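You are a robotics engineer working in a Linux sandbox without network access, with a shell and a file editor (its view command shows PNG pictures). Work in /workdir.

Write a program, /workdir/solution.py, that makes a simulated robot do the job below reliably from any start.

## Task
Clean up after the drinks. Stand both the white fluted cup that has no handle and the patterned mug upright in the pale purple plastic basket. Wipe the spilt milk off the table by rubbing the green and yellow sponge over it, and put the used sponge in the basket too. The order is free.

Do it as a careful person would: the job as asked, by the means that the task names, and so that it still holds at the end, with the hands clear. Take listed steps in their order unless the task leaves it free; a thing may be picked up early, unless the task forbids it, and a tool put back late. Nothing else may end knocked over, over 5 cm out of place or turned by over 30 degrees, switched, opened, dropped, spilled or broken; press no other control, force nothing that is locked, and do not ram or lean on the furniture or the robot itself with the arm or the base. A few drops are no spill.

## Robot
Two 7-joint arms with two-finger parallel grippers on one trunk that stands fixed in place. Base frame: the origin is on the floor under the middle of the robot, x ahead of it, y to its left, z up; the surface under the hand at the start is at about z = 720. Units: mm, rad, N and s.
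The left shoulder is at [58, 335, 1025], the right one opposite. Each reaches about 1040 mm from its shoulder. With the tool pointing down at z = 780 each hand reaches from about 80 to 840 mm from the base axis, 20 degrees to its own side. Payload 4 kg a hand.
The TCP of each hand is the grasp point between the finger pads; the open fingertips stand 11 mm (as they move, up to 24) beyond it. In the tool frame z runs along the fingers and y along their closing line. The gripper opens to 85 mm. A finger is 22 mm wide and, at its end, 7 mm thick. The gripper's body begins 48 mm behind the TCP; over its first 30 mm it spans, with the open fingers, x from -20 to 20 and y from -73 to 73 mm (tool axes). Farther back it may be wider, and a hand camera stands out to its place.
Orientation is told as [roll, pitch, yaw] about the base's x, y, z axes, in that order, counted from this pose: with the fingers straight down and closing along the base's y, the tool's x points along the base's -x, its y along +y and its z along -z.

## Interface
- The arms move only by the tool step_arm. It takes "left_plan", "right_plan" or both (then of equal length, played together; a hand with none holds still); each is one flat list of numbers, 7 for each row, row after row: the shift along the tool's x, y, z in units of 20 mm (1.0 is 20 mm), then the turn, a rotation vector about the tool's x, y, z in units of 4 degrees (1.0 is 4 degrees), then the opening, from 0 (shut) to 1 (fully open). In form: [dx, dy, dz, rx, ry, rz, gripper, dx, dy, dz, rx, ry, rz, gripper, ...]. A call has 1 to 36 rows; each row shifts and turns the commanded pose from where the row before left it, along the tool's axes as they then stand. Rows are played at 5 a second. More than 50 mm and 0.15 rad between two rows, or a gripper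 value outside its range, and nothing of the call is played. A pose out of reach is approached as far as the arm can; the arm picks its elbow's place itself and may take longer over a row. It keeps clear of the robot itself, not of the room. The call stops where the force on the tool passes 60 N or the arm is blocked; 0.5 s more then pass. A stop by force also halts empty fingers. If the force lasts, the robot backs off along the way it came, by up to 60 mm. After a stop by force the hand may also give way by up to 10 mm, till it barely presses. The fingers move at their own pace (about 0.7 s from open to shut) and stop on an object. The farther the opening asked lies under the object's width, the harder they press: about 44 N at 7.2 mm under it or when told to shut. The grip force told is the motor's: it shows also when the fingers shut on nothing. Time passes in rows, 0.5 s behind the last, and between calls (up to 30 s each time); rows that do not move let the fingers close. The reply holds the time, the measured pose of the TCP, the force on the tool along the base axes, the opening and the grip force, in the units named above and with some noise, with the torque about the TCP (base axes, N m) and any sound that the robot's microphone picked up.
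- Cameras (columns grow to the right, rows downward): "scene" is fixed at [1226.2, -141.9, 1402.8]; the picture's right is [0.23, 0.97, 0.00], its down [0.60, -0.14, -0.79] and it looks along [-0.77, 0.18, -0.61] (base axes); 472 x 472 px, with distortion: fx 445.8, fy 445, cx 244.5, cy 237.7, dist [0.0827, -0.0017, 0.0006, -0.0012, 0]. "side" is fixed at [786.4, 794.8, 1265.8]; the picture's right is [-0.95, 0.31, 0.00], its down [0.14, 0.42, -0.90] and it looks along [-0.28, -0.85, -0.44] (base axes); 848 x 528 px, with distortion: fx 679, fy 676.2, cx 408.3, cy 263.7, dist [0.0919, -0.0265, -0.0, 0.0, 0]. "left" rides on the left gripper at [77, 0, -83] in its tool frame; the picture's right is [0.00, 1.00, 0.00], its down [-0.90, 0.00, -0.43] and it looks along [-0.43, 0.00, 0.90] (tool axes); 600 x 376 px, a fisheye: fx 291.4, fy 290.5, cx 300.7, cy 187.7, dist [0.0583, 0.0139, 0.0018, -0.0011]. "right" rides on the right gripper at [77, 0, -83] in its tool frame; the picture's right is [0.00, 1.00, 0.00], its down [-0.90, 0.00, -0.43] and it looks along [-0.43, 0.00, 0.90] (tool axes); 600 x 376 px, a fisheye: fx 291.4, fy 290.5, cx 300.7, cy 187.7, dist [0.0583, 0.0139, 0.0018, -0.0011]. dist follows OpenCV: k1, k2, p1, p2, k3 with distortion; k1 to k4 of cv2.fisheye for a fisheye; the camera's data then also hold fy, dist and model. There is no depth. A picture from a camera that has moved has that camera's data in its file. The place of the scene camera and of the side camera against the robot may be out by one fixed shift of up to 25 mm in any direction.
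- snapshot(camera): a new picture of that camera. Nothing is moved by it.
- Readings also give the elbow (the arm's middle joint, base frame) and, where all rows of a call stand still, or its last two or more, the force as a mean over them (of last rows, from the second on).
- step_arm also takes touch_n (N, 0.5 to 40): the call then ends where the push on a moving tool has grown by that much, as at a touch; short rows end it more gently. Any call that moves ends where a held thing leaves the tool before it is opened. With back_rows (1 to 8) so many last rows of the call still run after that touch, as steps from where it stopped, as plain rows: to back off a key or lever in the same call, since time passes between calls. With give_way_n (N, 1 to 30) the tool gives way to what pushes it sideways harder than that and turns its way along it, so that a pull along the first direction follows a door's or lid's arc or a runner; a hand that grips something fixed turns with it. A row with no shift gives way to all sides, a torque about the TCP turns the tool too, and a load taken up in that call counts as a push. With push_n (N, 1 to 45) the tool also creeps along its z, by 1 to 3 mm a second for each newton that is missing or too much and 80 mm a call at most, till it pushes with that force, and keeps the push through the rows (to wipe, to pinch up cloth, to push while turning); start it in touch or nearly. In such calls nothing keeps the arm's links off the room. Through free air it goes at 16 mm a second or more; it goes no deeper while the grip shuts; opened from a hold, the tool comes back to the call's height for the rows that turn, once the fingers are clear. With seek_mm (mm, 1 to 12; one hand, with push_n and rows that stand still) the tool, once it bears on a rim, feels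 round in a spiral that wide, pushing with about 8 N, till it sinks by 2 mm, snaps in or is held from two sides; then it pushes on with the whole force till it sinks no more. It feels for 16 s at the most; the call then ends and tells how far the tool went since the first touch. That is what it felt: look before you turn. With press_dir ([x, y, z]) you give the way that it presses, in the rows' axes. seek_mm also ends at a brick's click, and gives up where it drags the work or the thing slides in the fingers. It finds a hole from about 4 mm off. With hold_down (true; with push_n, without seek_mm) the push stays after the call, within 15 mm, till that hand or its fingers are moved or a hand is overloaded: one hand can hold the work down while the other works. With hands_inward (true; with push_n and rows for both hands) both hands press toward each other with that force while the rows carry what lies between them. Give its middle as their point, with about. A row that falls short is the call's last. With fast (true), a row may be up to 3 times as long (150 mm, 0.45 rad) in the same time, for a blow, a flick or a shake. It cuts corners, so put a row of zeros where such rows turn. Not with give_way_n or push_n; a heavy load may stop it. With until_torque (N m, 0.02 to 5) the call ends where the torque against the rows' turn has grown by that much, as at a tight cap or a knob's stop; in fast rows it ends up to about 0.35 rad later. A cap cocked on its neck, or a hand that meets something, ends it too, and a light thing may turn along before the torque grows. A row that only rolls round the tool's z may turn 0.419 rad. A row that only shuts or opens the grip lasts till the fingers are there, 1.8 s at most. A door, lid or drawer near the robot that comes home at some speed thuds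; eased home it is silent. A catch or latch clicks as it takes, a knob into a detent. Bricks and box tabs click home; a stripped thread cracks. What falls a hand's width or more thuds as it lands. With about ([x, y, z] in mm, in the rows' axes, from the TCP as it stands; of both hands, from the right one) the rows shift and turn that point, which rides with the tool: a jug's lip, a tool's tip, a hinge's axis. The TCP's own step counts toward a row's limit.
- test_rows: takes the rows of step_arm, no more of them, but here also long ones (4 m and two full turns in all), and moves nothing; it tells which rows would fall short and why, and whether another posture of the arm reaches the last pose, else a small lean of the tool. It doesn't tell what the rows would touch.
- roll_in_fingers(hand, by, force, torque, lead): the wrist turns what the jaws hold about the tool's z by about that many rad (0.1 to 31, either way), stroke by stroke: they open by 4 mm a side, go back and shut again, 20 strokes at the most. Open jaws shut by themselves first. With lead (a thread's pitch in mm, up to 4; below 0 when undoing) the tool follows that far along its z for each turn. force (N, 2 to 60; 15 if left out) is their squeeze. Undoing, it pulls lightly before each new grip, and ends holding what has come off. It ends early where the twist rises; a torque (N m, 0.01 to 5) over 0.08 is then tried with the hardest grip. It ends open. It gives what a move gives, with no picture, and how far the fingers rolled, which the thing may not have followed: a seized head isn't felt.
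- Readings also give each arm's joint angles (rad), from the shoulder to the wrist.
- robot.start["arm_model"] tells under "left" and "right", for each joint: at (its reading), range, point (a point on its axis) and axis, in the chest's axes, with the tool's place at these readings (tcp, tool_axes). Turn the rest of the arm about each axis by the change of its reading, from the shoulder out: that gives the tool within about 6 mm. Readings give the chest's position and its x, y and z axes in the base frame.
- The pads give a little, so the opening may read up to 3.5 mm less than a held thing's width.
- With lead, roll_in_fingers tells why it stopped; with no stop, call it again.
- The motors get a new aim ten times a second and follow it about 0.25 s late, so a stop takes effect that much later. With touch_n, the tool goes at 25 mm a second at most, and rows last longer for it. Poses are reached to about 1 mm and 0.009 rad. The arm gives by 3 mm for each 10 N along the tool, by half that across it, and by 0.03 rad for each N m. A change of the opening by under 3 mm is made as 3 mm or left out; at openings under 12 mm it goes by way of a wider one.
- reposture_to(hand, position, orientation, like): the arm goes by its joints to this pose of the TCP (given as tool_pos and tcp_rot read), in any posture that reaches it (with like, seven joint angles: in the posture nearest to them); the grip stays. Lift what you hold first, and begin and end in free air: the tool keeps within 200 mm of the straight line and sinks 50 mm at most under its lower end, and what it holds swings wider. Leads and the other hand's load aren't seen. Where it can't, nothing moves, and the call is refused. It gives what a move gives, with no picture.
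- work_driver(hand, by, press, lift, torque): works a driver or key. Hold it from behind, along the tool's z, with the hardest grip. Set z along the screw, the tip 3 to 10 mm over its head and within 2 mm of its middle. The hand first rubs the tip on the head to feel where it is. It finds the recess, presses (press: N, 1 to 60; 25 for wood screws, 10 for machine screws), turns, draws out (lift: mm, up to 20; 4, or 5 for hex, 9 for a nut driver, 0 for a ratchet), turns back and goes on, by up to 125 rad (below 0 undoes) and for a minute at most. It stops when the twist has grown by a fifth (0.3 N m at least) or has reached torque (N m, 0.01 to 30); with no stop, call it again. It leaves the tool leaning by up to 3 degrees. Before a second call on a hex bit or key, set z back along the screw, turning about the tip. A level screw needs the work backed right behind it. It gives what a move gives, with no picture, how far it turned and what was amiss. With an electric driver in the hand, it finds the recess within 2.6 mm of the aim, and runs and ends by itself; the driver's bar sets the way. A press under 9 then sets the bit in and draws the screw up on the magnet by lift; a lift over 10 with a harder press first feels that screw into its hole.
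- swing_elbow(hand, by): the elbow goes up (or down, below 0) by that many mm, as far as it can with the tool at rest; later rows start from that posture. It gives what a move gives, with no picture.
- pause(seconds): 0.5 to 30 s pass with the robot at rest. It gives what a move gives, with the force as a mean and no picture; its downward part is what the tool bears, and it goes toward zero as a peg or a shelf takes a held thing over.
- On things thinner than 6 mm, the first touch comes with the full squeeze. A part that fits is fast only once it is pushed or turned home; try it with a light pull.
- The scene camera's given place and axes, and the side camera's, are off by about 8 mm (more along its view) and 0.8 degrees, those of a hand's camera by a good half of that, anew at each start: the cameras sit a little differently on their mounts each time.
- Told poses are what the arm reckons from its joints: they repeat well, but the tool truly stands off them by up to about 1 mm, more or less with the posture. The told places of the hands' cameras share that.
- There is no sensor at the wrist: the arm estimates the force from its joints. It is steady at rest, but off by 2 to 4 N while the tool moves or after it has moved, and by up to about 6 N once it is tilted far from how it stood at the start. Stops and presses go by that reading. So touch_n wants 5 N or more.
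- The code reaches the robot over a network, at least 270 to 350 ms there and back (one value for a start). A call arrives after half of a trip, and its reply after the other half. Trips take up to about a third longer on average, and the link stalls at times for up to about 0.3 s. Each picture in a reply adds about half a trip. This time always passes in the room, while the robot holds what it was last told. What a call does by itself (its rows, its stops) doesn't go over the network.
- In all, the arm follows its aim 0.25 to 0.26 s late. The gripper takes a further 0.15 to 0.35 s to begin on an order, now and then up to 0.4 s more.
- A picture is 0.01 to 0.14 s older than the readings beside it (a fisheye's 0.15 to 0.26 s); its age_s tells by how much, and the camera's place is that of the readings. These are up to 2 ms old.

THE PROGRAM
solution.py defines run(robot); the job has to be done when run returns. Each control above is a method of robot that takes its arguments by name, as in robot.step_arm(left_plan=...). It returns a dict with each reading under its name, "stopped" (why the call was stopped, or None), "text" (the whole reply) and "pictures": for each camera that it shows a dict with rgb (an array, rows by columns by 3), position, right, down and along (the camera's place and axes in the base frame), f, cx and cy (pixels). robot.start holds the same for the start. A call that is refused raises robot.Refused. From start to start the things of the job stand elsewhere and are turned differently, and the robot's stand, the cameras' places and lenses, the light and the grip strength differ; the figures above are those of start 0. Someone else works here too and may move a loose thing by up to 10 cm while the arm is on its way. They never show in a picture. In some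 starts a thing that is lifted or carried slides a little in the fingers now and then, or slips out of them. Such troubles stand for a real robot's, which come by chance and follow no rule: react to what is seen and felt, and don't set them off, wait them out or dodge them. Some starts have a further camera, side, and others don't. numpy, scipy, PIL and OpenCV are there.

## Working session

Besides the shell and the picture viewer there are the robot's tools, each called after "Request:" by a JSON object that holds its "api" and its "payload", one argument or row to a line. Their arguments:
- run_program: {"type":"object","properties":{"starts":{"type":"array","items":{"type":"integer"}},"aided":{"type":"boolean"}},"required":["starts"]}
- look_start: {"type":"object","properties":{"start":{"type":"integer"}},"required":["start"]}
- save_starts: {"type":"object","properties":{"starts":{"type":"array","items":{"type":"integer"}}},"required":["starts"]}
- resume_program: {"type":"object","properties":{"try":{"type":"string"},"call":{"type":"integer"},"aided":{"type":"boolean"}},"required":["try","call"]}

Start 0 reads:
time: 0.0
left_tool_pos: [487.8, 240.3, 1061.2]
left_tcp_rot: [0.0, -0.002, 0.0]
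left_contact_force: [0.0, 0.0, 0.0]
left_wrist_torque: [0.0, 0.0, 0.0]
left_finger_gap: 85.1
left_gripper_force: 0.1
left_joint angles: [-0.298, 0.401, -0.757, 1.421, 0.274, 1.428, 2.684]
left_elbow: [211.0, 383.9, 1414.0]
right_tool_pos: [503.9, -203.3, 1035.5]
right_tcp_rot: [0.0, 0.0, 0.0]
right_contact_force: [0.0, 0.0, 0.0]
right_wrist_torque: [0.0, 0.0, 0.0]
right_finger_gap: 85.1
right_gripper_force: 0.1
right_joint angles: [-0.216, 0.494, -0.801, 1.4, 0.353, 1.396, 2.559]
right_elbow: [249.0, -379.0, 1398.0]
chest position: [-0.0, 0.0, 1024.9]
chest axes: [[1.0, 0.0, 0.0], [0.0, 1.0, 0.0], [0.0, 0.0, 1.0]]
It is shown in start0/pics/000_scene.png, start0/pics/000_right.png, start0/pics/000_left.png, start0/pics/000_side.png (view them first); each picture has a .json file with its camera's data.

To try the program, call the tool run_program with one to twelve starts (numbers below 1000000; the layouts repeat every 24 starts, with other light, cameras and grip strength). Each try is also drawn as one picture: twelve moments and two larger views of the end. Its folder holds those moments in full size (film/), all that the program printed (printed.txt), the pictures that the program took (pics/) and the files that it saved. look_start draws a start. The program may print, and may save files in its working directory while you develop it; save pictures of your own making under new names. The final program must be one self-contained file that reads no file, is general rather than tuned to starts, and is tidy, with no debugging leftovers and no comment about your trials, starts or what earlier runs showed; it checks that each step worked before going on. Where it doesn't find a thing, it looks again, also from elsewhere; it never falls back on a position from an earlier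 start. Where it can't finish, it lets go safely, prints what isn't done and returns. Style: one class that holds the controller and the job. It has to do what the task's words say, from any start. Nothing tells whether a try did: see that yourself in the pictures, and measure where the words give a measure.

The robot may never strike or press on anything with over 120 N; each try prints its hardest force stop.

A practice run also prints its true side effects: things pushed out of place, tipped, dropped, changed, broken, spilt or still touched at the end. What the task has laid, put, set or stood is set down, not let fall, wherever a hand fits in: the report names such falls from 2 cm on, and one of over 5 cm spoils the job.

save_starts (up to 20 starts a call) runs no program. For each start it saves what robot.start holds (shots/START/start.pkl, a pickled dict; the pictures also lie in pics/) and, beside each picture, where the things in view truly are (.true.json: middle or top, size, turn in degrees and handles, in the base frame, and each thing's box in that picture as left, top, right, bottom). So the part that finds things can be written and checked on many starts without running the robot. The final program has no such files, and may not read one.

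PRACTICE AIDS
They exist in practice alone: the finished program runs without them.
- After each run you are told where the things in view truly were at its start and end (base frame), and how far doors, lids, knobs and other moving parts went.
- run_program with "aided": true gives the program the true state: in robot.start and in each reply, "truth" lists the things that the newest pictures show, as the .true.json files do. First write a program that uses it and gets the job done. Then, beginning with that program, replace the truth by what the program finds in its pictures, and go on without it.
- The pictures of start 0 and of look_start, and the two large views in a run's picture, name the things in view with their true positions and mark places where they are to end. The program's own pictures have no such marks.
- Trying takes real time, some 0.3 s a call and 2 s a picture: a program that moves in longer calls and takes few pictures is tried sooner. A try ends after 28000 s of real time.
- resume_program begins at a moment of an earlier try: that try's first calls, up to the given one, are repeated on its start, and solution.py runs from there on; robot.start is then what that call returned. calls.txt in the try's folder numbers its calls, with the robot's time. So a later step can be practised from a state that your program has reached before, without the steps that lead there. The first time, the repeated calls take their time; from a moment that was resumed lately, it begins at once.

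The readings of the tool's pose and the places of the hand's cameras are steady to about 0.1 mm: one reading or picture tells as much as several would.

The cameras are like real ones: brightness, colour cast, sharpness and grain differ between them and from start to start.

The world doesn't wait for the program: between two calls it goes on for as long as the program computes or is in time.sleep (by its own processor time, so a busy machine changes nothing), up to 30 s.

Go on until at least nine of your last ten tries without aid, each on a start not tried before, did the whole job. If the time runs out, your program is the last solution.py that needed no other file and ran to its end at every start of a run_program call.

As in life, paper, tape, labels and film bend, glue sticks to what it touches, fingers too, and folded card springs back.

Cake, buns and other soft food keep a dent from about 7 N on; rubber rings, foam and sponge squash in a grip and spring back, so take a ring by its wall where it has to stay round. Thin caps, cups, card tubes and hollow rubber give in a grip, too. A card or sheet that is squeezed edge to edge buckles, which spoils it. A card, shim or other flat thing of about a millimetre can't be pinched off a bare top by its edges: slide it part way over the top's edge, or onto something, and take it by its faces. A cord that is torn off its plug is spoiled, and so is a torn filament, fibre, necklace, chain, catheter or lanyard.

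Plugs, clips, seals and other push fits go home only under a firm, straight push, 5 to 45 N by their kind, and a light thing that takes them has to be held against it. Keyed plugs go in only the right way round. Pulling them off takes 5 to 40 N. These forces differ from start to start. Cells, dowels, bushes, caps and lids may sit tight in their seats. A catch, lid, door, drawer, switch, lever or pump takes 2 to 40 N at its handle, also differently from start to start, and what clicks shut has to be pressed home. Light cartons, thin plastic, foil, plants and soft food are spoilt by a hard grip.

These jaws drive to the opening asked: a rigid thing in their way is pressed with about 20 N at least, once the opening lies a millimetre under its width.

```bash
cd /workdir; ls -laR . | head -60; nproc; free -g; python3 -c "import cv2, numpy, scipy; print(cv2.__version__, numpy.__version__, scipy.__version__)"; pip list 2>/dev/null
```

```text
.:
total 16
drwxr-xr-x  4 agent agent 4096 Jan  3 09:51 .
drwxr-xr-x 22 root  root  4096 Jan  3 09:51 ..
drwxr-xr-x  2 agent agent 4096 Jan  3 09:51 pics
drwxr-xr-x  3 agent agent 4096 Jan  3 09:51 start0

./pics:
total 8
drwxr-xr-x 2 agent agent 4096 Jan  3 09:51 .
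drwxr-xr-x 4 agent agent 4096 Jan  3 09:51 ..

./start0:
total 12
drwxr-xr-x 3 agent agent 4096 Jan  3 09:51 .
drwxr-xr-x 4 agent agent 4096 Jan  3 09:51 ..
drwxr-xr-x 2 agent agent 4096 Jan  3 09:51 pics

./start0/pics:
total 1572
drwxr-xr-x 2 agent agent   4096 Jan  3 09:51 .
drwxr-xr-x 3 agent agent   4096 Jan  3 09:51 ..
-rw-r--r-- 1 agent agent    268 Jan  1  1970 000_left.json
-rw-r--r-- 1 agent agent 369157 Jan  1  1970 000_left.png
-rw-r--r-- 1 agent agent    269 Jan  1  1970 000_right.json
-rw-r--r-- 1 agent agent 326392 Jan  1  1970 000_right.png
-rw-r--r-- 1 agent agent    274 Jan  1  1970 000_scene.json
-rw-r--r-- 1 agent agent 340090 Jan  1  1970 000_scene.png
-rw-r--r-- 1 agent agent    268 Jan  1  1970 000_side.json
-rw-r--r-- 1 agent agent 539840 Jan  1  1970 000_side.png
2
               total        used        free      shared  buff/cache   available
Mem:               3           0           3           0           0           3
Swap:              0           0           0
4.12.0 2.3.5 1.16.1
```

View /workdir/start0/pics/000_scene.png

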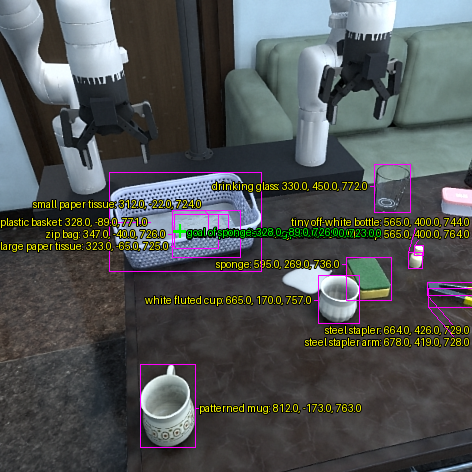

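View /workdir/start0/pics/000_side.png

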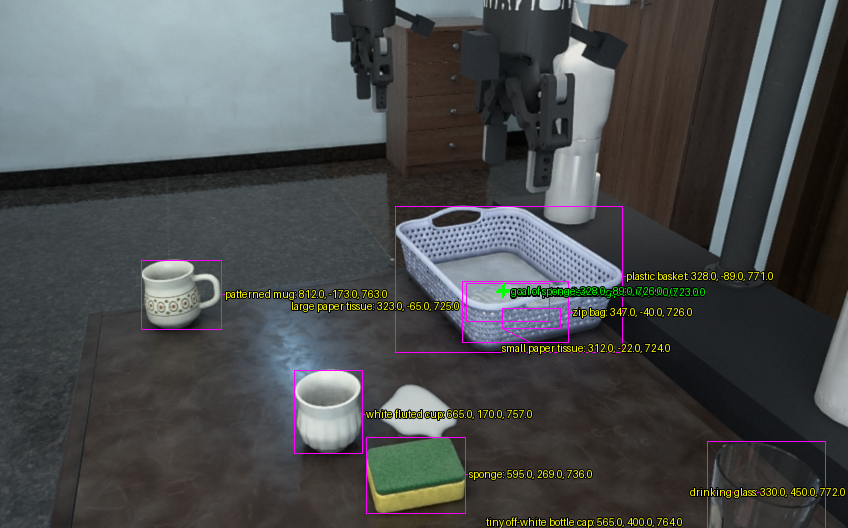

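View /workdir/start0/pics/000_left.png

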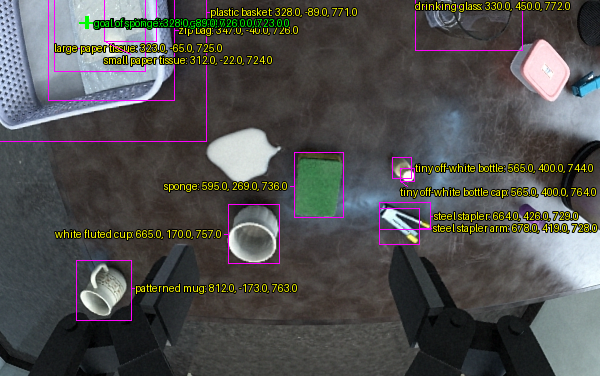

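View /workdir/start0/pics/000_right.png

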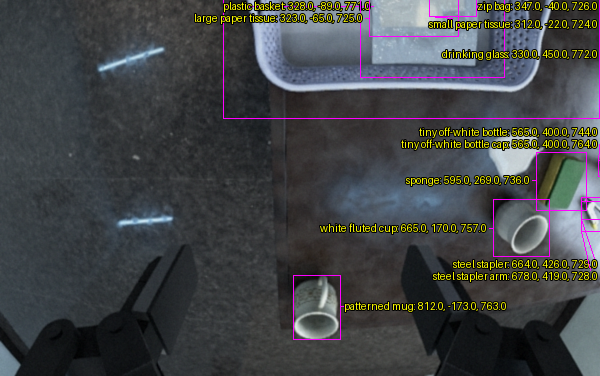

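Request:
{"api": "save_starts", "payload": {
  "starts": [0,1,2,3,4,5,6,7,8,9,10,11,12,13,14,15,16,17,18,19]
}}

```text
shots/0: start.pkl, pics/000_scene.true.json, pics/000_right.true.json, pics/000_left.true.json, pics/000_side.true.json
shots/1: start.pkl, pics/000_scene.true.json, pics/000_right.true.json, pics/000_left.true.json, pics/000_side.true.json
shots/2: start.pkl, pics/000_scene.true.json, pics/000_right.true.json, pics/000_left.true.json, pics/000_side.true.json
shots/3: start.pkl, pics/000_scene.true.json, pics/000_right.true.json, pics/000_left.true.json, pics/000_side.true.json
shots/4: start.pkl, pics/000_scene.true.json, pics/000_right.true.json, pics/000_left.true.json, pics/000_side.true.json
shots/5: start.pkl, pics/000_scene.true.json, pics/000_right.true.json, pics/000_left.true.json, pics/000_side.true.json
shots/6: start.pkl, pics/000_scene.true.json, pics/000_right.true.json, pics/000_left.true.json, pics/000_side.true.json
shots/7: start.pkl, pics/000_scene.true.json, pics/000_right.true.json, pics/000_left.true.json, pics/000_side.true.json
shots/8: start.pkl, pics/000_scene.true.json, pics/000_right.true.json, pics/000_left.true.json, pics/000_side.true.json
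shots/9: start.pkl, pics/000_scene.true.json, pics/000_right.true.json, pics/000_left.true.json, pics/000_side.true.json
shots/10: start.pkl, pics/000_scene.true.json, pics/000_right.true.json, pics/000_left.true.json, pics/000_side.true.json
shots/11: start.pkl, pics/000_scene.true.json, pics/000_right.true.json, pics/000_left.true.json, pics/000_side.true.json
shots/12: start.pkl, pics/000_scene.true.json, pics/000_right.true.json, pics/000_left.true.json, pics/000_side.true.json
shots/13: start.pkl, pics/000_scene.true.json, pics/000_right.true.json, pics/000_left.true.json, pics/000_side.true.json
shots/14: start.pkl, pics/000_scene.true.json, pics/000_right.true.json, pics/000_left.true.json, pics/000_side.true.json
shots/15: start.pkl, pics/000_scene.true.json, pics/000_right.true.json, pics/000_left.true.json, pics/000_side.true.json
shots/16: start.pkl, pics/000_scene.true.json, pics/000_right.true.json, pics/000_left.true.json, pics/000_side.true.json
shots/17: start.pkl, pics/000_scene.true.json, pics/000_right.true.json, pics/000_left.true.json, pics/000_side.true.json
shots/18: start.pkl, pics/000_scene.true.json, pics/000_right.true.json, pics/000_left.true.json, pics/000_side.true.json
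shots/19: start.pkl, pics/000_scene.true.json, pics/000_right.true.json, pics/000_left.true.json, pics/000_side.true.json
```

```bash
cd /workdir; cat start0/pics/*.json; ls -R shots | head -40
```

```text
{"position": [411.0, 240.6, 1144.7], "right": [-0.001, 1.0, 0.0004], "down": [0.9029, 0.0008, 0.4297], "along": [0.4297, 0.0008, -0.9029], "f": 291.4, "cx": 300.7, "cy": 187.7, "fy": 290.5, "dist": [0.0583, 0.0139, 0.0018, -0.0011], "model": "fisheye", "age_s": 0.229}{"position": [426.9, -201.8, 1117.9], "right": [-0.0018, 1.0, 0.0002], "down": [0.9039, 0.0016, 0.4278], "along": [0.4278, 0.001, -0.9039], "f": 291.4, "cx": 300.7, "cy": 187.7, "fy": 290.5, "dist": [0.0583, 0.0139, 0.0018, -0.0011], "model": "fisheye", "age_s": 0.159}{"position": [1226.2, -141.9, 1402.8], "right": [0.2315, 0.9728, 0.0], "down": [0.5982, -0.1424, -0.7886], "along": [-0.7672, 0.1826, -0.6149], "f": 445.8, "cx": 244.5, "cy": 237.7, "fy": 445.0, "dist": [0.0827, -0.0017, 0.0006, -0.0012, 0], "model": "radial", "age_s": 0.1}{"position": [786.4, 794.8, 1265.8], "right": [-0.9504, 0.3109, 0.0], "down": [0.1361, 0.416, -0.8991], "along": [-0.2795, -0.8546, -0.4377], "f": 679.0, "cx": 408.3, "cy": 263.7, "fy": 676.2, "dist": [0.0919, -0.0265, -0.0, 0.0, 0], "model": "radial", "age_s": 0.074}shots:
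0
1
10
11
12
13
14
15
16
17
18
19
2
3
4
5
6
7
8
9

shots/0:
pics
start.pkl

shots/0/pics:
000_left.json
000_left.png
000_left.true.json
000_right.json
000_right.png
000_right.true.json
000_scene.json
000_scene.png
000_scene.true.json
000_side.json
000_side.png
000_side.true.json
```

Request:
{"api": "save_starts", "payload": {
  "starts": [20,21,22,23,24,25,26,27,28,29,30,31,32,33,34,35,36,37,38,39]
}}

```text
shots/20: start.pkl, pics/000_scene.true.json, pics/000_right.true.json, pics/000_left.true.json, pics/000_side.true.json
shots/21: start.pkl, pics/000_scene.true.json, pics/000_right.true.json, pics/000_left.true.json, pics/000_side.true.json
shots/22: start.pkl, pics/000_scene.true.json, pics/000_right.true.json, pics/000_left.true.json, pics/000_side.true.json
shots/23: start.pkl, pics/000_scene.true.json, pics/000_right.true.json, pics/000_left.true.json, pics/000_side.true.json
shots/24: start.pkl, pics/000_scene.true.json, pics/000_right.true.json, pics/000_left.true.json, pics/000_side.true.json
shots/25: start.pkl, pics/000_scene.true.json, pics/000_right.true.json, pics/000_left.true.json, pics/000_side.true.json
shots/26: start.pkl, pics/000_scene.true.json, pics/000_right.true.json, pics/000_left.true.json, pics/000_side.true.json
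shots/27: start.pkl, pics/000_scene.true.json, pics/000_right.true.json, pics/000_left.true.json, pics/000_side.true.json
shots/28: start.pkl, pics/000_scene.true.json, pics/000_right.true.json, pics/000_left.true.json, pics/000_side.true.json
shots/29: start.pkl, pics/000_scene.true.json, pics/000_right.true.json, pics/000_left.true.json, pics/000_side.true.json
shots/30: start.pkl, pics/000_scene.true.json, pics/000_right.true.json, pics/000_left.true.json, pics/000_side.true.json
shots/31: start.pkl, pics/000_scene.true.json, pics/000_right.true.json, pics/000_left.true.json, pics/000_side.true.json
shots/32: start.pkl, pics/000_scene.true.json, pics/000_right.true.json, pics/000_left.true.json, pics/000_side.true.json
shots/33: start.pkl, pics/000_scene.true.json, pics/000_right.true.json, pics/000_left.true.json, pics/000_side.true.json
shots/34: start.pkl, pics/000_scene.true.json, pics/000_right.true.json, pics/000_left.true.json, pics/000_side.true.json
shots/35: start.pkl, pics/000_scene.true.json, pics/000_right.true.json, pics/000_left.true.json, pics/000_side.true.json
shots/36: start.pkl, pics/000_scene.true.json, pics/000_right.true.json, pics/000_left.true.json, pics/000_side.true.json
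shots/37: start.pkl, pics/000_scene.true.json, pics/000_right.true.json, pics/000_left.true.json, pics/000_side.true.json
shots/38: start.pkl, pics/000_scene.true.json, pics/000_right.true.json, pics/000_left.true.json, pics/000_side.true.json
shots/39: start.pkl, pics/000_scene.true.json, pics/000_right.true.json, pics/000_left.true.json, pics/000_side.true.json
```

```bash
cd /workdir; cat shots/0/pics/000_scene.true.json; echo; python3 -c "
import pickle
s=pickle.load(open('shots/0/start.pkl','rb'))
for k,v in s.items():
    if k=='pictures':
        for c,p in v.items(): print(c,{a:(b.shape if a=='rgb' else b) for a,b in p.items()})
    else: print(k,repr(v))
"
```

```text
{"time_s": 0.0, "things": [{"name": "white fluted cup", "centre": [665.0, 170.0, 757.0], "size": [73.0, 71.0, 75.0], "yaw": 175.0, "tilt": 0, "foot_top_z": [720.0, 795.0], "box": [318, 275, 359, 323]}, {"name": "plastic basket", "top": [328.0, -89.0, 723.0], "size": [196.0, 268.0], "yaw": 4.0}, {"name": "patterned mug", "centre": [812.0, -173.0, 763.0], "size": [111.0, 76.0, 86.0], "yaw": 169.0, "tilt": 0, "foot_top_z": [720.0, 806.0], "box": [140, 364, 195, 447]}, {"name": "sponge", "centre": [595.0, 269.0, 736.0], "corners": [[548.0, 243.0, 723.0], [637.0, 235.0, 737.0], [642.0, 295.0, 723.0], [553.0, 303.0, 723.0]], "top_z": 752.0, "box": [346, 257, 391, 300]}, {"name": "plastic basket", "centre": [328.0, -89.0, 771.0], "size": [257.0, 338.0, 102.0], "yaw": 4.0, "tilt": 0, "foot_top_z": [720.0, 822.0], "handles": [[317.0, 76.0, 819.0], [339.0, -254.0, 819.0]], "box": [109, 172, 261, 271]}, {"name": "tiny off-white bottle cap", "centre": [565.0, 400.0, 764.0], "size": [17.0, 17.0, 14.0], "yaw": 90.0, "tilt": 0, "foot_top_z": [757.0, 771.0], "box": [414, 245, 423, 255]}, {"name": "tiny off-white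 bottle", "centre": [565.0, 400.0, 744.0], "size": [25.0, 25.0, 48.0], "yaw": 90.0, "tilt": 0, "foot_top_z": [720.0, 768.0], "box": [408, 252, 422, 268]}, {"name": "zip bag", "centre": [347.0, -40.0, 726.0], "corners": [[254.0, 29.0, 727.0], [264.0, -122.0, 726.0], [435.0, -110.0, 724.0], [423.0, 42.0, 725.0]], "top_z": 731.0, "own_corners": [[254.0, 29.0, 727.0], [264.0, -122.0, 726.0], [435.0, -110.0, 724.0], [423.0, 42.0, 725.0]], "lies_open": 1.0, "box": [172, 210, 240, 257]}, {"name": "large paper tissue", "centre": [323.0, -65.0, 725.0], "corners": [[260.0, -27.0, 727.0], [269.0, -114.0, 726.0], [386.0, -102.0, 725.0], [377.0, -15.0, 724.0]], "top_z": 727.0, "own_corners": [[260.0, -27.0, 727.0], [269.0, -114.0, 726.0], [386.0, -102.0, 725.0], [377.0, -15.0, 724.0]], "lies_open": 1.0, "box": [174, 214, 218, 248]}, {"name": "drinking glass", "centre": [330.0, 450.0, 772.0], "size": [82.0, 80.0, 104.0], "yaw": 90.0, "tilt": 0, "foot_top_z": [720.0, 824.0], "box": [374, 164, 410, 212]}, {"name": "small paper tissue", "centre": [312.0, -22.0, 724.0], "corners": [[265.0, 5.0, 725.0], [274.0, -59.0, 724.0], [359.0, -49.0, 724.0], [351.0, 16.0, 724.0]], "top_z": 725.0, "own_corners": [[265.0, 5.0, 725.0], [274.0, -59.0, 724.0], [359.0, -49.0, 724.0], [351.0, 16.0, 724.0]], "lies_open": 1.0, "box": [208, 214, 228, 230]}, {"name": "steel stapler", "centre": [664.0, 426.0, 729.0], "size": [94.0, 17.0, 21.0], "yaw": 65.0, "tilt": 90, "foot_top_z": [720.0, 737.0], "box": [427, 282, 477, 295]}, {"name": "steel stapler arm", "centre": [678.0, 419.0, 728.0], "handles": [[705.0, 441.0, 729.0]], "moves": "turns", "axis": [-0.01, 0.0, 1.0], "pivot": [651.0, 387.0, 728.0], "now": -0.0, "shut_open": [0.0, 13.0], "box": [428, 288, 479, 307]}]}
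stopped None
text 'time: 0.0\nleft_tool_pos: [487.8, 240.3, 1061.2]\nleft_tcp_rot: [0.0, -0.002, 0.0]\nleft_contact_force: [0.0, 0.0, 0.0]\nleft_wrist_torque: [0.0, 0.0, 0.0]\nleft_finger_gap: 85.1\nleft_gripper_force: 0.1\nleft_joint angles: [-0.298, 0.401, -0.757, 1.421, 0.274, 1.428, 2.684]\nleft_elbow: [211.0, 383.9, 1414.0]\nright_tool_pos: [503.9, -203.3, 1035.5]\nright_tcp_rot: [0.0, 0.0, 0.0]\nright_contact_force: [0.0, 0.0, 0.0]\nright_wrist_torque: [0.0, 0.0, 0.0]\nright_finger_gap: 85.1\nright_gripper_force: 0.1\nright_joint angles: [-0.216, 0.494, -0.801, 1.4, 0.353, 1.396, 2.559]\nright_elbow: [249.0, -379.0, 1398.0]\nchest position: [-0.0, 0.0, 1024.9]\nchest axes: [[1.0, 0.0, 0.0], [0.0, 1.0, 0.0], [0.0, 0.0, 1.0]]'
time 0.0
left_tool_pos [487.8, 240.3, 1061.2]
left_tcp_rot [0.0, -0.002, 0.0]
left_contact_force [0.0, 0.0, 0.0]
left_wrist_torque [0.0, 0.0, 0.0]
left_finger_gap 85.1
left_gripper_force 0.1
left_joint angles [-0.298, 0.401, -0.757, 1.421, 0.274, 1.428, 2.684]
left_elbow [211.0, 383.9, 1414.0]
right_tool_pos [503.9, -203.3, 1035.5]
right_tcp_rot [0.0, 0.0, 0.0]
right_contact_force [0.0, 0.0, 0.0]
right_wrist_torque [0.0, 0.0, 0.0]
right_finger_gap 85.1
right_gripper_force 0.1
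right_joint angles [-0.216, 0.494, -0.801, 1.4, 0.353, 1.396, 2.559]
right_elbow [249.0, -379.0, 1398.0]
chest position [-0.0, 0.0, 1024.9]
chest axes [[1.0, 0.0, 0.0], [0.0, 1.0, 0.0], [0.0, 0.0, 1.0]]
scene {'position': array([1226.2, -141.9, 1402.8]), 'right': array([0.2315, 0.9728, 0.    ]), 'down': array([ 0.5982, -0.1424, -0.7886]), 'along': array([-0.7672,  0.1826, -0.6149]), 'f': 445.8, 'cx': 244.5, 'cy': 237.7, 'fy': 445.0, 'dist': array([ 0.0827, -0.0017,  0.0006, -0.0012,  0.    ]), 'model': 'radial', 'age_s': 0.1, 'rgb': (472, 472, 3)}
right {'position': array([ 426.9, -201.8, 1117.9]), 'right': array([-1.8e-03,  1.0e+00,  2.0e-04]), 'down': array([0.9039, 0.0016, 0.4278]), 'along': array([ 0.4278,  0.001 , -0.9039]), 'f': 291.4, 'cx': 300.7, 'cy': 187.7, 'fy': 290.5, 'dist': array([ 0.0583,  0.0139,  0.0018, -0.0011]), 'model': 'fisheye', 'age_s': 0.159, 'rgb': (376, 600, 3)}
left {'position': array([ 411. ,  240.6, 1144.7]), 'right': array([-1.e-03,  1.e+00,  4.e-04]), 'down': array([9.029e-01, 8.000e-04, 4.297e-01]), 'along': array([ 4.297e-01,  8.000e-04, -9.029e-01]), 'f': 291.4, 'cx': 300.7, 'cy': 187.7, 'fy': 290.5, 'dist': array([ 0.0583,  0.0139,  0.0018, -0.0011]), 'model': 'fisheye', 'age_s': 0.229, 'rgb': (376, 600, 3)}
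side {'position': array([ 786.4,  794.8, 1265.8]), 'right': array([-0.9504,  0.3109,  0.    ]), 'down': array([ 0.1361,  0.416 , -0.8991]), 'along': array([-0.2795, -0.8546, -0.4377]), 'f': 679.0, 'cx': 408.3, 'cy': 263.7, 'fy': 676.2, 'dist': array([ 0.0919, -0.0265, -0.    ,  0.    ,  0.    ]), 'model': 'radial', 'age_s': 0.074, 'rgb': (528, 848, 3)}
arm_model {'left': {'at': [-0.29845, 0.40055, -0.75712, 1.42052, 0.27437, 1.42681, 2.68414], 'range': [[-3.05433, 3.05433], [-2.19911, 2.19911], [-3.05433, 3.05433], [0.03491, 2.53073], [-3.05433, 3.05433], [-2.04204, 2.04204], [-3.05433, 3.05433]], 'point': [[60.0, 330.0, -128.4], [58.4, 335.1, 0.0], [135.0, 365.4, 193.7], [210.9, 383.9, 389.2], [393.5, 287.1, 361.2], [487.4, 240.6, 346.1], [487.5, 240.4, 178.6]], 'axis': [[0.0, 0.0, -1.0], [-0.294, 0.9558, 0.0], [0.3727, 0.1147, 0.9208], [0.3908, 0.8806, -0.2679], [0.8879, -0.4374, -0.1424], [0.4419, 0.897, 0.0003], [0.001, -0.0001, -1.0]], 'slides': [False, False, False, False, False, False, False], 'tcp': [487.7, 240.4, 36.6], 'tool_axes': [[-1.0, 0.0002, -0.001], [0.0002, 1.0, -0.0001], [0.001, -0.0001, -1.0]]}, 'right': {'at': [-0.21729, 0.49306, -0.80058, 1.39923, 0.35203, 1.39626, 2.55795], 'range': [[-3.05433, 3.05433], [-2.19911, 2.19911], [-3.05433, 3.05433], [0.03491, 2.53073], [-3.05433, 3.05433], [-2.04204, 2.04204], [-3.05433, 3.05433]], 'point': [[60.0, -330.0, -128.4], [58.8, -335.3, 0.0], [154.7, -362.9, 185.3], [249.0, -379.2, 372.8], [417.2, -260.9, 338.6], [504.2, -203.2, 320.1], [504.0, -203.1, 152.7]], 'axis': [[0.0, 0.0, 1.0], [0.2156, 0.9765, 0.0], [-0.4623, 0.1021, -0.8809], [-0.4672, 0.8162, 0.3398], [-0.8215, -0.5428, 0.1744], [-0.5513, 0.8343, 0.0002], [0.0007, 0.0002, 1.0]], 'slides': [False, False, False, False, False, False, False], 'tcp': [503.9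, -203.1, 10.6], 'tool_axes': [[-1.0, -0.0001, 0.0007], [-0.0001, 1.0, -0.0002], [-0.0007, -0.0002, -1.0]]}}
```

```bash
cd /workdir; mkdir -p dev; cat > dev/common.py <<'E'
import pickle, json, glob, numpy as np, cv2
def load(i):
    return pickle.load(open(f'/workdir/shots/{i}/start.pkl','rb'))
def truth(i):
    out={}
    for f in sorted(glob.glob(f'/workdir/shots/{i}/pics/*.true.json')):
        for t in json.load(open(f))['things']:
            k=t['name']+(' top' if 'top' in t else '')
            out.setdefault(k,t)
    return out
def sheet(ims,cols,path,labels=None,scale=1):
    h=max(i.shape[0] for i in ims); w=max(i.shape[1] for i in ims)
    rows=(len(ims)+cols-1)//cols
    S=np.zeros((rows*h,cols*w,3),np.uint8)
    for k,i in enumerate(ims):
        if i.ndim==2: i=np.dstack([i]*3)
        i=np.ascontiguousarray(i).copy()
        if labels is not None: cv2.putText(i,str(labels[k]),(4,18),0,0.6,(255,255,0),2)
        S[k//cols*h:k//cols*h+i.shape[0],k%cols*w:k%cols*w+i.shape[1]]=i
    if scale!=1: S=cv2.resize(S,None,fx=scale,fy=scale,interpolation=cv2.INTER_AREA if scale<1 else cv2.INTER_CUBIC)
    cv2.imwrite(path,S[...,::-1])
E
cd dev; python3 -c "
from common import *
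for i in range(40):
    s=load(i); t=truth(i)
    def g(n):
        x=t.get(n)
        return None if x is None else (x['centre'],x.get('yaw'))
    print(i,'side' in s['pictures'],'cup',g('white fluted cup'),'mug',g('patterned mug'),'sp',g('sponge')[0],'bask',g('plastic basket'))
for i in range(24):
    s=load(i); t=truth(i)
    print(i,[(k,v.get('centre')) for k,v in t.items() if k not in ('white fluted cup','patterned mug','sponge','plastic basket','plastic basket top')])
for a in range(2):
    sheet([load(i)['pictures']['scene']['rgb'] for i in range(a*12,a*12+12)],4,f'scene{a}.png',range(a*12,a*12+12))
"
```

```text
0 True cup ([665.0, 170.0, 757.0], 175.0) mug ([812.0, -173.0, 763.0], 169.0) sp [595.0, 269.0, 736.0] bask ([328.0, -89.0, 771.0], 4.0)
1 True cup ([623.0, 251.0, 757.0], -127.0) mug ([873.0, -20.0, 763.0], 150.0) sp [888.0, 197.0, 736.0] bask ([436.0, -138.0, 771.0], 0.0)
2 True cup ([451.0, 316.0, 757.0], -83.0) mug ([707.0, -161.0, 763.0], 32.0) sp [860.0, 208.0, 736.0] bask ([493.0, -115.0, 771.0], -179.0)
3 True cup ([467.0, 215.0, 757.0], -53.0) mug ([714.0, 5.0, 763.0], -89.0) sp [901.0, -55.0, 736.0] bask ([422.0, -174.0, 771.0], 90.0)
4 True cup ([495.0, 195.0, 757.0], -118.0) mug ([853.0, -41.0, 763.0], 60.0) sp [778.0, 212.0, 736.0] bask ([403.0, -202.0, 771.0], 110.0)
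5 True cup ([725.0, 97.0, 757.0], 30.0) mug ([779.0, -194.0, 763.0], -16.0) sp [854.0, 158.0, 736.0] bask ([479.0, -161.0, 771.0], -1.0)
6 True cup ([699.0, 119.0, 757.0], 62.0) mug ([705.0, -304.0, 763.0], 89.0) sp [556.0, 218.0, 736.0] bask ([385.0, -201.0, 771.0], 85.0)
7 True cup ([478.0, 359.0, 757.0], 81.0) mug ([813.0, 68.0, 763.0], -31.0) sp [902.0, 247.0, 736.0] bask ([404.0, -98.0, 771.0], 105.0)
8 True cup ([665.0, -216.0, 757.0], -28.0) mug ([626.0, 221.0, 763.0], 95.0) sp [316.0, -77.0, 736.0] bask ([827.0, 189.0, 771.0], 1.0)
9 True cup ([722.0, 175.0, 757.0], 88.0) mug ([864.0, -133.0, 763.0], 8.0) sp [824.0, 320.0, 736.0] bask ([402.0, -139.0, 771.0], -86.0)
10 True cup ([660.0, 151.0, 757.0], 83.0) mug ([867.0, -124.0, 763.0], -53.0) sp [727.0, 11.0, 736.0] bask ([384.0, -167.0, 771.0], 75.0)
11 True cup ([478.0, 247.0, 757.0], 34.0) mug ([698.0, -162.0, 763.0], 112.0) sp [869.0, 165.0, 736.0] bask ([383.0, -102.0, 771.0], 167.0)
12 True cup ([483.0, 365.0, 757.0], 85.0) mug ([657.0, -108.0, 763.0], 6.0) sp [906.0, -14.0, 736.0] bask ([427.0, -160.0, 771.0], 170.0)
13 True cup ([582.0, 251.0, 757.0], -67.0) mug ([774.0, -199.0, 763.0], -162.0) sp [908.0, 50.0, 736.0] bask ([446.0, -103.0, 771.0], 91.0)
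14 True cup ([732.0, 139.0, 757.0], 168.0) mug ([772.0, -149.0, 763.0], -3.0) sp [896.0, 182.0, 736.0] bask ([466.0, -162.0, 771.0], -76.0)
15 True cup ([429.0, 145.0, 757.0], 168.0) mug ([631.0, -163.0, 763.0], 78.0) sp [856.0, 130.0, 736.0] bask ([372.0, -174.0, 771.0], 90.0)
16 True cup ([699.0, 254.0, 757.0], 11.0) mug ([836.0, 214.0, 763.0], 6.0) sp [897.0, 73.0, 736.0] bask ([369.0, -71.0, 771.0], -12.0)
17 True cup ([643.0, -232.0, 757.0], -51.0) mug ([369.0, 218.0, 763.0], -26.0) sp [378.0, -168.0, 736.0] bask ([696.0, 150.0, 771.0], 170.0)
18 True cup ([580.0, 234.0, 757.0], 39.0) mug ([940.0, -112.0, 763.0], 135.0) sp [836.0, 339.0, 736.0] bask ([378.0, -50.0, 771.0], 4.0)
19 True cup ([586.0, 266.0, 757.0], 14.0) mug ([948.0, -117.0, 763.0], -119.0) sp [933.0, 39.0, 736.0] bask ([434.0, -155.0, 771.0], 82.0)
20 True cup ([447.0, 324.0, 757.0], 73.0) mug ([842.0, -163.0, 763.0], -155.0) sp [813.0, 256.0, 736.0] bask ([343.0, -77.0, 771.0], 10.0)
21 True cup ([576.0, -50.0, 757.0], 17.0) mug ([369.0, 50.0, 763.0], -179.0) sp [497.0, -207.0, 736.0] bask ([800.0, 202.0, 771.0], 77.0)
22 True cup ([636.0, 295.0, 757.0], 177.0) mug ([854.0, -75.0, 763.0], 164.0) sp [887.0, 42.0, 736.0] bask ([451.0, -138.0, 771.0], -81.0)
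23 True cup ([666.0, -288.0, 757.0], 141.0) mug ([435.0, 306.0, 763.0], 172.0) sp [311.0, -8.0, 736.0] bask ([779.0, 224.0, 771.0], -90.0)
24 True cup ([665.0, 170.0, 757.0], 175.0) mug ([812.0, -173.0, 763.0], 169.0) sp [595.0, 269.0, 736.0] bask ([328.0, -89.0, 771.0], 4.0)
25 True cup ([623.0, 251.0, 757.0], -127.0) mug ([873.0, -20.0, 763.0], 150.0) sp [888.0, 197.0, 736.0] bask ([436.0, -138.0, 771.0], 0.0)
26 True cup ([451.0, 316.0, 757.0], -83.0) mug ([707.0, -161.0, 763.0], 32.0) sp [860.0, 208.0, 736.0] bask ([493.0, -115.0, 771.0], -179.0)
27 True cup ([467.0, 215.0, 757.0], -53.0) mug ([714.0, 4.0, 763.0], -89.0) sp [901.0, -55.0, 736.0] bask ([421.0, -174.0, 771.0], 90.0)
28 True cup ([495.0, 195.0, 757.0], -118.0) mug ([853.0, -41.0, 763.0], 60.0) sp [778.0, 212.0, 736.0] bask ([403.0, -202.0, 771.0], 110.0)
29 True cup ([725.0, 97.0, 757.0], 30.0) mug ([779.0, -194.0, 763.0], -16.0) sp [854.0, 158.0, 736.0] bask ([479.0, -161.0, 771.0], -1.0)
30 True cup ([699.0, 119.0, 757.0], 62.0) mug ([705.0, -304.0, 763.0], 89.0) sp [556.0, 218.0, 736.0] bask ([385.0, -201.0, 771.0], 85.0)
31 True cup ([478.0, 359.0, 757.0], 81.0) mug ([813.0, 67.0, 763.0], -31.0) sp [902.0, 247.0, 736.0] bask ([404.0, -98.0, 771.0], 105.0)
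32 True cup ([665.0, -216.0, 757.0], -28.0) mug ([626.0, 221.0, 763.0], 95.0) sp [316.0, -77.0, 736.0] bask ([827.0, 189.0, 771.0], 1.0)
33 True cup ([722.0, 175.0, 757.0], 88.0) mug ([864.0, -132.0, 763.0], 8.0) sp [824.0, 320.0, 736.0] bask ([402.0, -139.0, 771.0], -86.0)
34 True cup ([660.0, 151.0, 757.0], 83.0) mug ([867.0, -124.0, 763.0], -53.0) sp [727.0, 11.0, 736.0] bask ([384.0, -167.0, 771.0], 75.0)
35 True cup ([478.0, 247.0, 757.0], 34.0) mug ([698.0, -162.0, 763.0], 112.0) sp [869.0, 165.0, 736.0] bask ([383.0, -102.0, 771.0], 167.0)
36 True cup ([483.0, 365.0, 757.0], 85.0) mug ([657.0, -108.0, 763.0], 6.0) sp [906.0, -14.0, 736.0] bask ([427.0, -160.0, 771.0], 170.0)
37 True cup ([582.0, 251.0, 757.0], -67.0) mug ([774.0, -199.0, 763.0], -162.0) sp [908.0, 50.0, 736.0] bask ([446.0, -103.0, 771.0], 91.0)
38 True cup ([732.0, 139.0, 757.0], 168.0) mug ([772.0, -149.0, 763.0], -3.0) sp [896.0, 182.0, 736.0] bask ([466.0, -162.0, 771.0], -76.0)
39 True cup ([429.0, 145.0, 757.0], 168.0) mug ([631.0, -163.0, 763.0], 78.0) sp [856.0, 130.0, 736.0] bask ([372.0, -174.0, 771.0], 90.0)
0 [('tiny off-white bottle cap', [565.0, 400.0, 764.0]), ('tiny off-white bottle', [565.0, 400.0, 744.0]), ('zip bag', [347.0, -40.0, 726.0]), ('large paper tissue', [323.0, -65.0, 725.0]), ('drinking glass', [330.0, 450.0, 772.0]), ('small paper tissue', [312.0, -22.0, 724.0]), ('steel stapler', [664.0, 426.0, 729.0]), ('steel stapler arm', [678.0, 419.0, 728.0])]
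1 [('large paper tissue', [433.0, -114.0, 725.0]), ('zip bag', [458.0, -91.0, 726.0]), ('small paper tissue', [424.0, -70.0, 724.0]), ('drinking glass', [380.0, 400.0, 772.0]), ('tiny off-white bottle cap', [615.0, 350.0, 764.0]), ('tiny off-white bottle', [615.0, 350.0, 744.0])]
2 [('zip bag', [472.0, -162.0, 726.0]), ('large paper tissue', [497.0, -139.0, 725.0]), ('small paper tissue', [506.0, -182.0, 724.0]), ('tiny off-white bottle cap', [565.0, 400.0, 764.0]), ('tiny off-white bottle', [565.0, 400.0, 744.0]), ('drinking glass', [330.0, 450.0, 772.0])]
3 [('tiny off-white bottle cap', [615.0, 350.0, 764.0]), ('tiny off-white bottle', [615.0, 350.0, 744.0]), ('large paper tissue', [398.0, -178.0, 725.0]), ('zip bag', [374.0, -152.0, 726.0]), ('small paper tissue', [354.0, -186.0, 724.0]), ('drinking glass', [380.0, 400.0, 772.0]), ('steel stapler', [714.0, 376.0, 729.0]), ('steel stapler arm', [728.0, 370.0, 728.0])]
4 [('tiny off-white bottle cap', [565.0, 300.0, 764.0]), ('drinking glass', [330.0, 350.0, 772.0]), ('tiny off-white bottle', [565.0, 300.0, 744.0]), ('large paper tissue', [382.0, -213.0, 725.0]), ('zip bag', [352.0, -198.0, 726.0]), ('small paper tissue', [344.0, -236.0, 724.0]), ('steel stapler', [664.0, 326.0, 729.0]), ('steel stapler arm', [678.0, 320.0, 728.0])]
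5 [('tiny off-white bottle cap', [615.0, 350.0, 764.0]), ('tiny off-white bottle', [615.0, 350.0, 744.0]), ('drinking glass', [380.0, 400.0, 772.0]), ('large paper tissue', [476.0, -136.0, 725.0]), ('small paper tissue', [468.0, -93.0, 724.0]), ('zip bag', [501.0, -113.0, 726.0]), ('steel stapler', [714.0, 376.0, 729.0]), ('steel stapler arm', [728.0, 369.0, 728.0])]
6 [('large paper tissue', [361.0, -202.0, 725.0]), ('tiny off-white bottle cap', [565.0, 300.0, 764.0]), ('small paper tissue', [317.0, -207.0, 724.0]), ('zip bag', [340.0, -175.0, 726.0]), ('drinking glass', [330.0, 350.0, 772.0]), ('tiny off-white bottle', [565.0, 300.0, 744.0])]
7 [('tiny off-white bottle cap', [565.0, 400.0, 764.0]), ('tiny off-white bottle', [565.0, 400.0, 744.0]), ('steel stapler', [664.0, 426.0, 729.0]), ('drinking glass', [330.0, 450.0, 772.0]), ('steel stapler arm', [678.0, 420.0, 728.0]), ('large paper tissue', [382.0, -107.0, 725.0]), ('small paper tissue', [342.0, -127.0, 724.0]), ('zip bag', [353.0, -89.0, 726.0])]
8 [('tiny off-white bottle cap', [585.0, -300.0, 764.0]), ('steel stapler arm', [472.0, -319.0, 728.0]), ('steel stapler', [485.0, -326.0, 729.0]), ('tiny off-white bottle', [585.0, -300.0, 744.0])]
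9 [('zip bag', [449.0, -158.0, 726.0]), ('large paper tissue', [425.0, -134.0, 725.0]), ('small paper tissue', [468.0, -124.0, 724.0])]
10 [('large paper tissue', [361.0, -164.0, 725.0]), ('zip bag', [346.0, -134.0, 726.0]), ('small paper tissue', [317.0, -161.0, 724.0]), ('tiny off-white bottle cap', [565.0, 350.0, 764.0]), ('tiny off-white bottle', [565.0, 350.0, 744.0]), ('drinking glass', [330.0, 400.0, 772.0])]
11 [('tiny off-white bottle cap', [615.0, 400.0, 764.0]), ('tiny off-white bottle', [615.0, 400.0, 744.0]), ('large paper tissue', [381.0, -127.0, 725.0]), ('small paper tissue', [379.0, -171.0, 724.0]), ('zip bag', [351.0, -144.0, 726.0]), ('drinking glass', [380.0, 450.0, 772.0]), ('steel stapler', [714.0, 426.0, 729.0])]
12 [('zip bag', [397.0, -202.0, 726.0]), ('small paper tissue', [426.0, -228.0, 724.0]), ('large paper tissue', [426.0, -183.0, 725.0])]
13 [('large paper tissue', [421.0, -107.0, 725.0]), ('small paper tissue', [378.0, -116.0, 724.0]), ('zip bag', [398.0, -82.0, 726.0]), ('tiny off-white bottle cap', [565.0, 350.0, 764.0]), ('tiny off-white bottle', [565.0, 350.0, 744.0]), ('drinking glass', [330.0, 400.0, 772.0])]
14 [('large paper tissue', [489.0, -153.0, 725.0]), ('zip bag', [517.0, -171.0, 726.0]), ('small paper tissue', [529.0, -134.0, 724.0]), ('drinking glass', [380.0, 400.0, 772.0]), ('tiny off-white bottle cap', [615.0, 350.0, 764.0]), ('tiny off-white bottle', [615.0, 350.0, 744.0])]
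15 [('tiny off-white bottle cap', [565.0, 350.0, 764.0]), ('large paper tissue', [348.0, -178.0, 725.0]), ('zip bag', [325.0, -152.0, 726.0]), ('small paper tissue', [305.0, -185.0, 724.0]), ('drinking glass', [330.0, 400.0, 772.0]), ('tiny off-white bottle', [565.0, 350.0, 744.0])]
16 [('zip bag', [400.0, -30.0, 726.0]), ('large paper tissue', [371.0, -47.0, 725.0]), ('small paper tissue', [372.0, -3.0, 724.0]), ('drinking glass', [380.0, 400.0, 772.0]), ('tiny off-white bottle cap', [615.0, 350.0, 764.0])]
17 [('tiny off-white bottle cap', [635.0, -350.0, 764.0]), ('steel stapler arm', [522.0, -369.0, 728.0]), ('steel stapler', [535.0, -376.0, 729.0]), ('tiny off-white bottle', [635.0, -350.0, 744.0]), ('zip bag', [666.0, 109.0, 726.0])]
18 [('drinking glass', [380.0, 400.0, 772.0]), ('tiny off-white bottle cap', [615.0, 350.0, 764.0]), ('tiny off-white bottle', [615.0, 350.0, 744.0]), ('large paper tissue', [373.0, -26.0, 725.0]), ('zip bag', [397.0, -2.0, 726.0]), ('small paper tissue', [362.0, 17.0, 724.0]), ('small pink-lidded box lid', [440.0, 570.0, 761.0]), ('steel stapler', [714.0, 376.0, 729.0]), ('steel stapler arm', [728.0, 370.0, 728.0]), ('small pink-lidded box', [440.0, 570.0, 741.0])]
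19 [('large paper tissue', [410.0, -155.0, 725.0]), ('small paper tissue', [366.0, -156.0, 724.0]), ('zip bag', [391.0, -126.0, 726.0])]
20 [('tiny off-white bottle cap', [565.0, 400.0, 764.0]), ('tiny off-white bottle', [565.0, 400.0, 744.0]), ('zip bag', [356.0, -26.0, 726.0]), ('large paper tissue', [335.0, -53.0, 725.0]), ('small paper tissue', [320.0, -11.0, 724.0]), ('drinking glass', [330.0, 450.0, 772.0]), ('steel stapler', [664.0, 426.0, 729.0]), ('steel stapler arm', [678.0, 420.0, 728.0])]
21 [('steel stapler arm', [572.0, -319.0, 728.0]), ('steel stapler', [586.0, -326.0, 729.0]), ('tiny off-white bottle cap', [685.0, -300.0, 764.0]), ('tiny off-white bottle', [685.0, -300.0, 744.0])]
22 [('zip bag', [500.0, -153.0, 726.0]), ('large paper tissue', [473.0, -131.0, 725.0]), ('small paper tissue', [515.0, -117.0, 724.0]), ('drinking glass', [380.0, 450.0, 772.0]), ('tiny off-white bottle cap', [615.0, 400.0, 764.0]), ('tiny off-white bottle', [615.0, 400.0, 744.0])]
23 []
```

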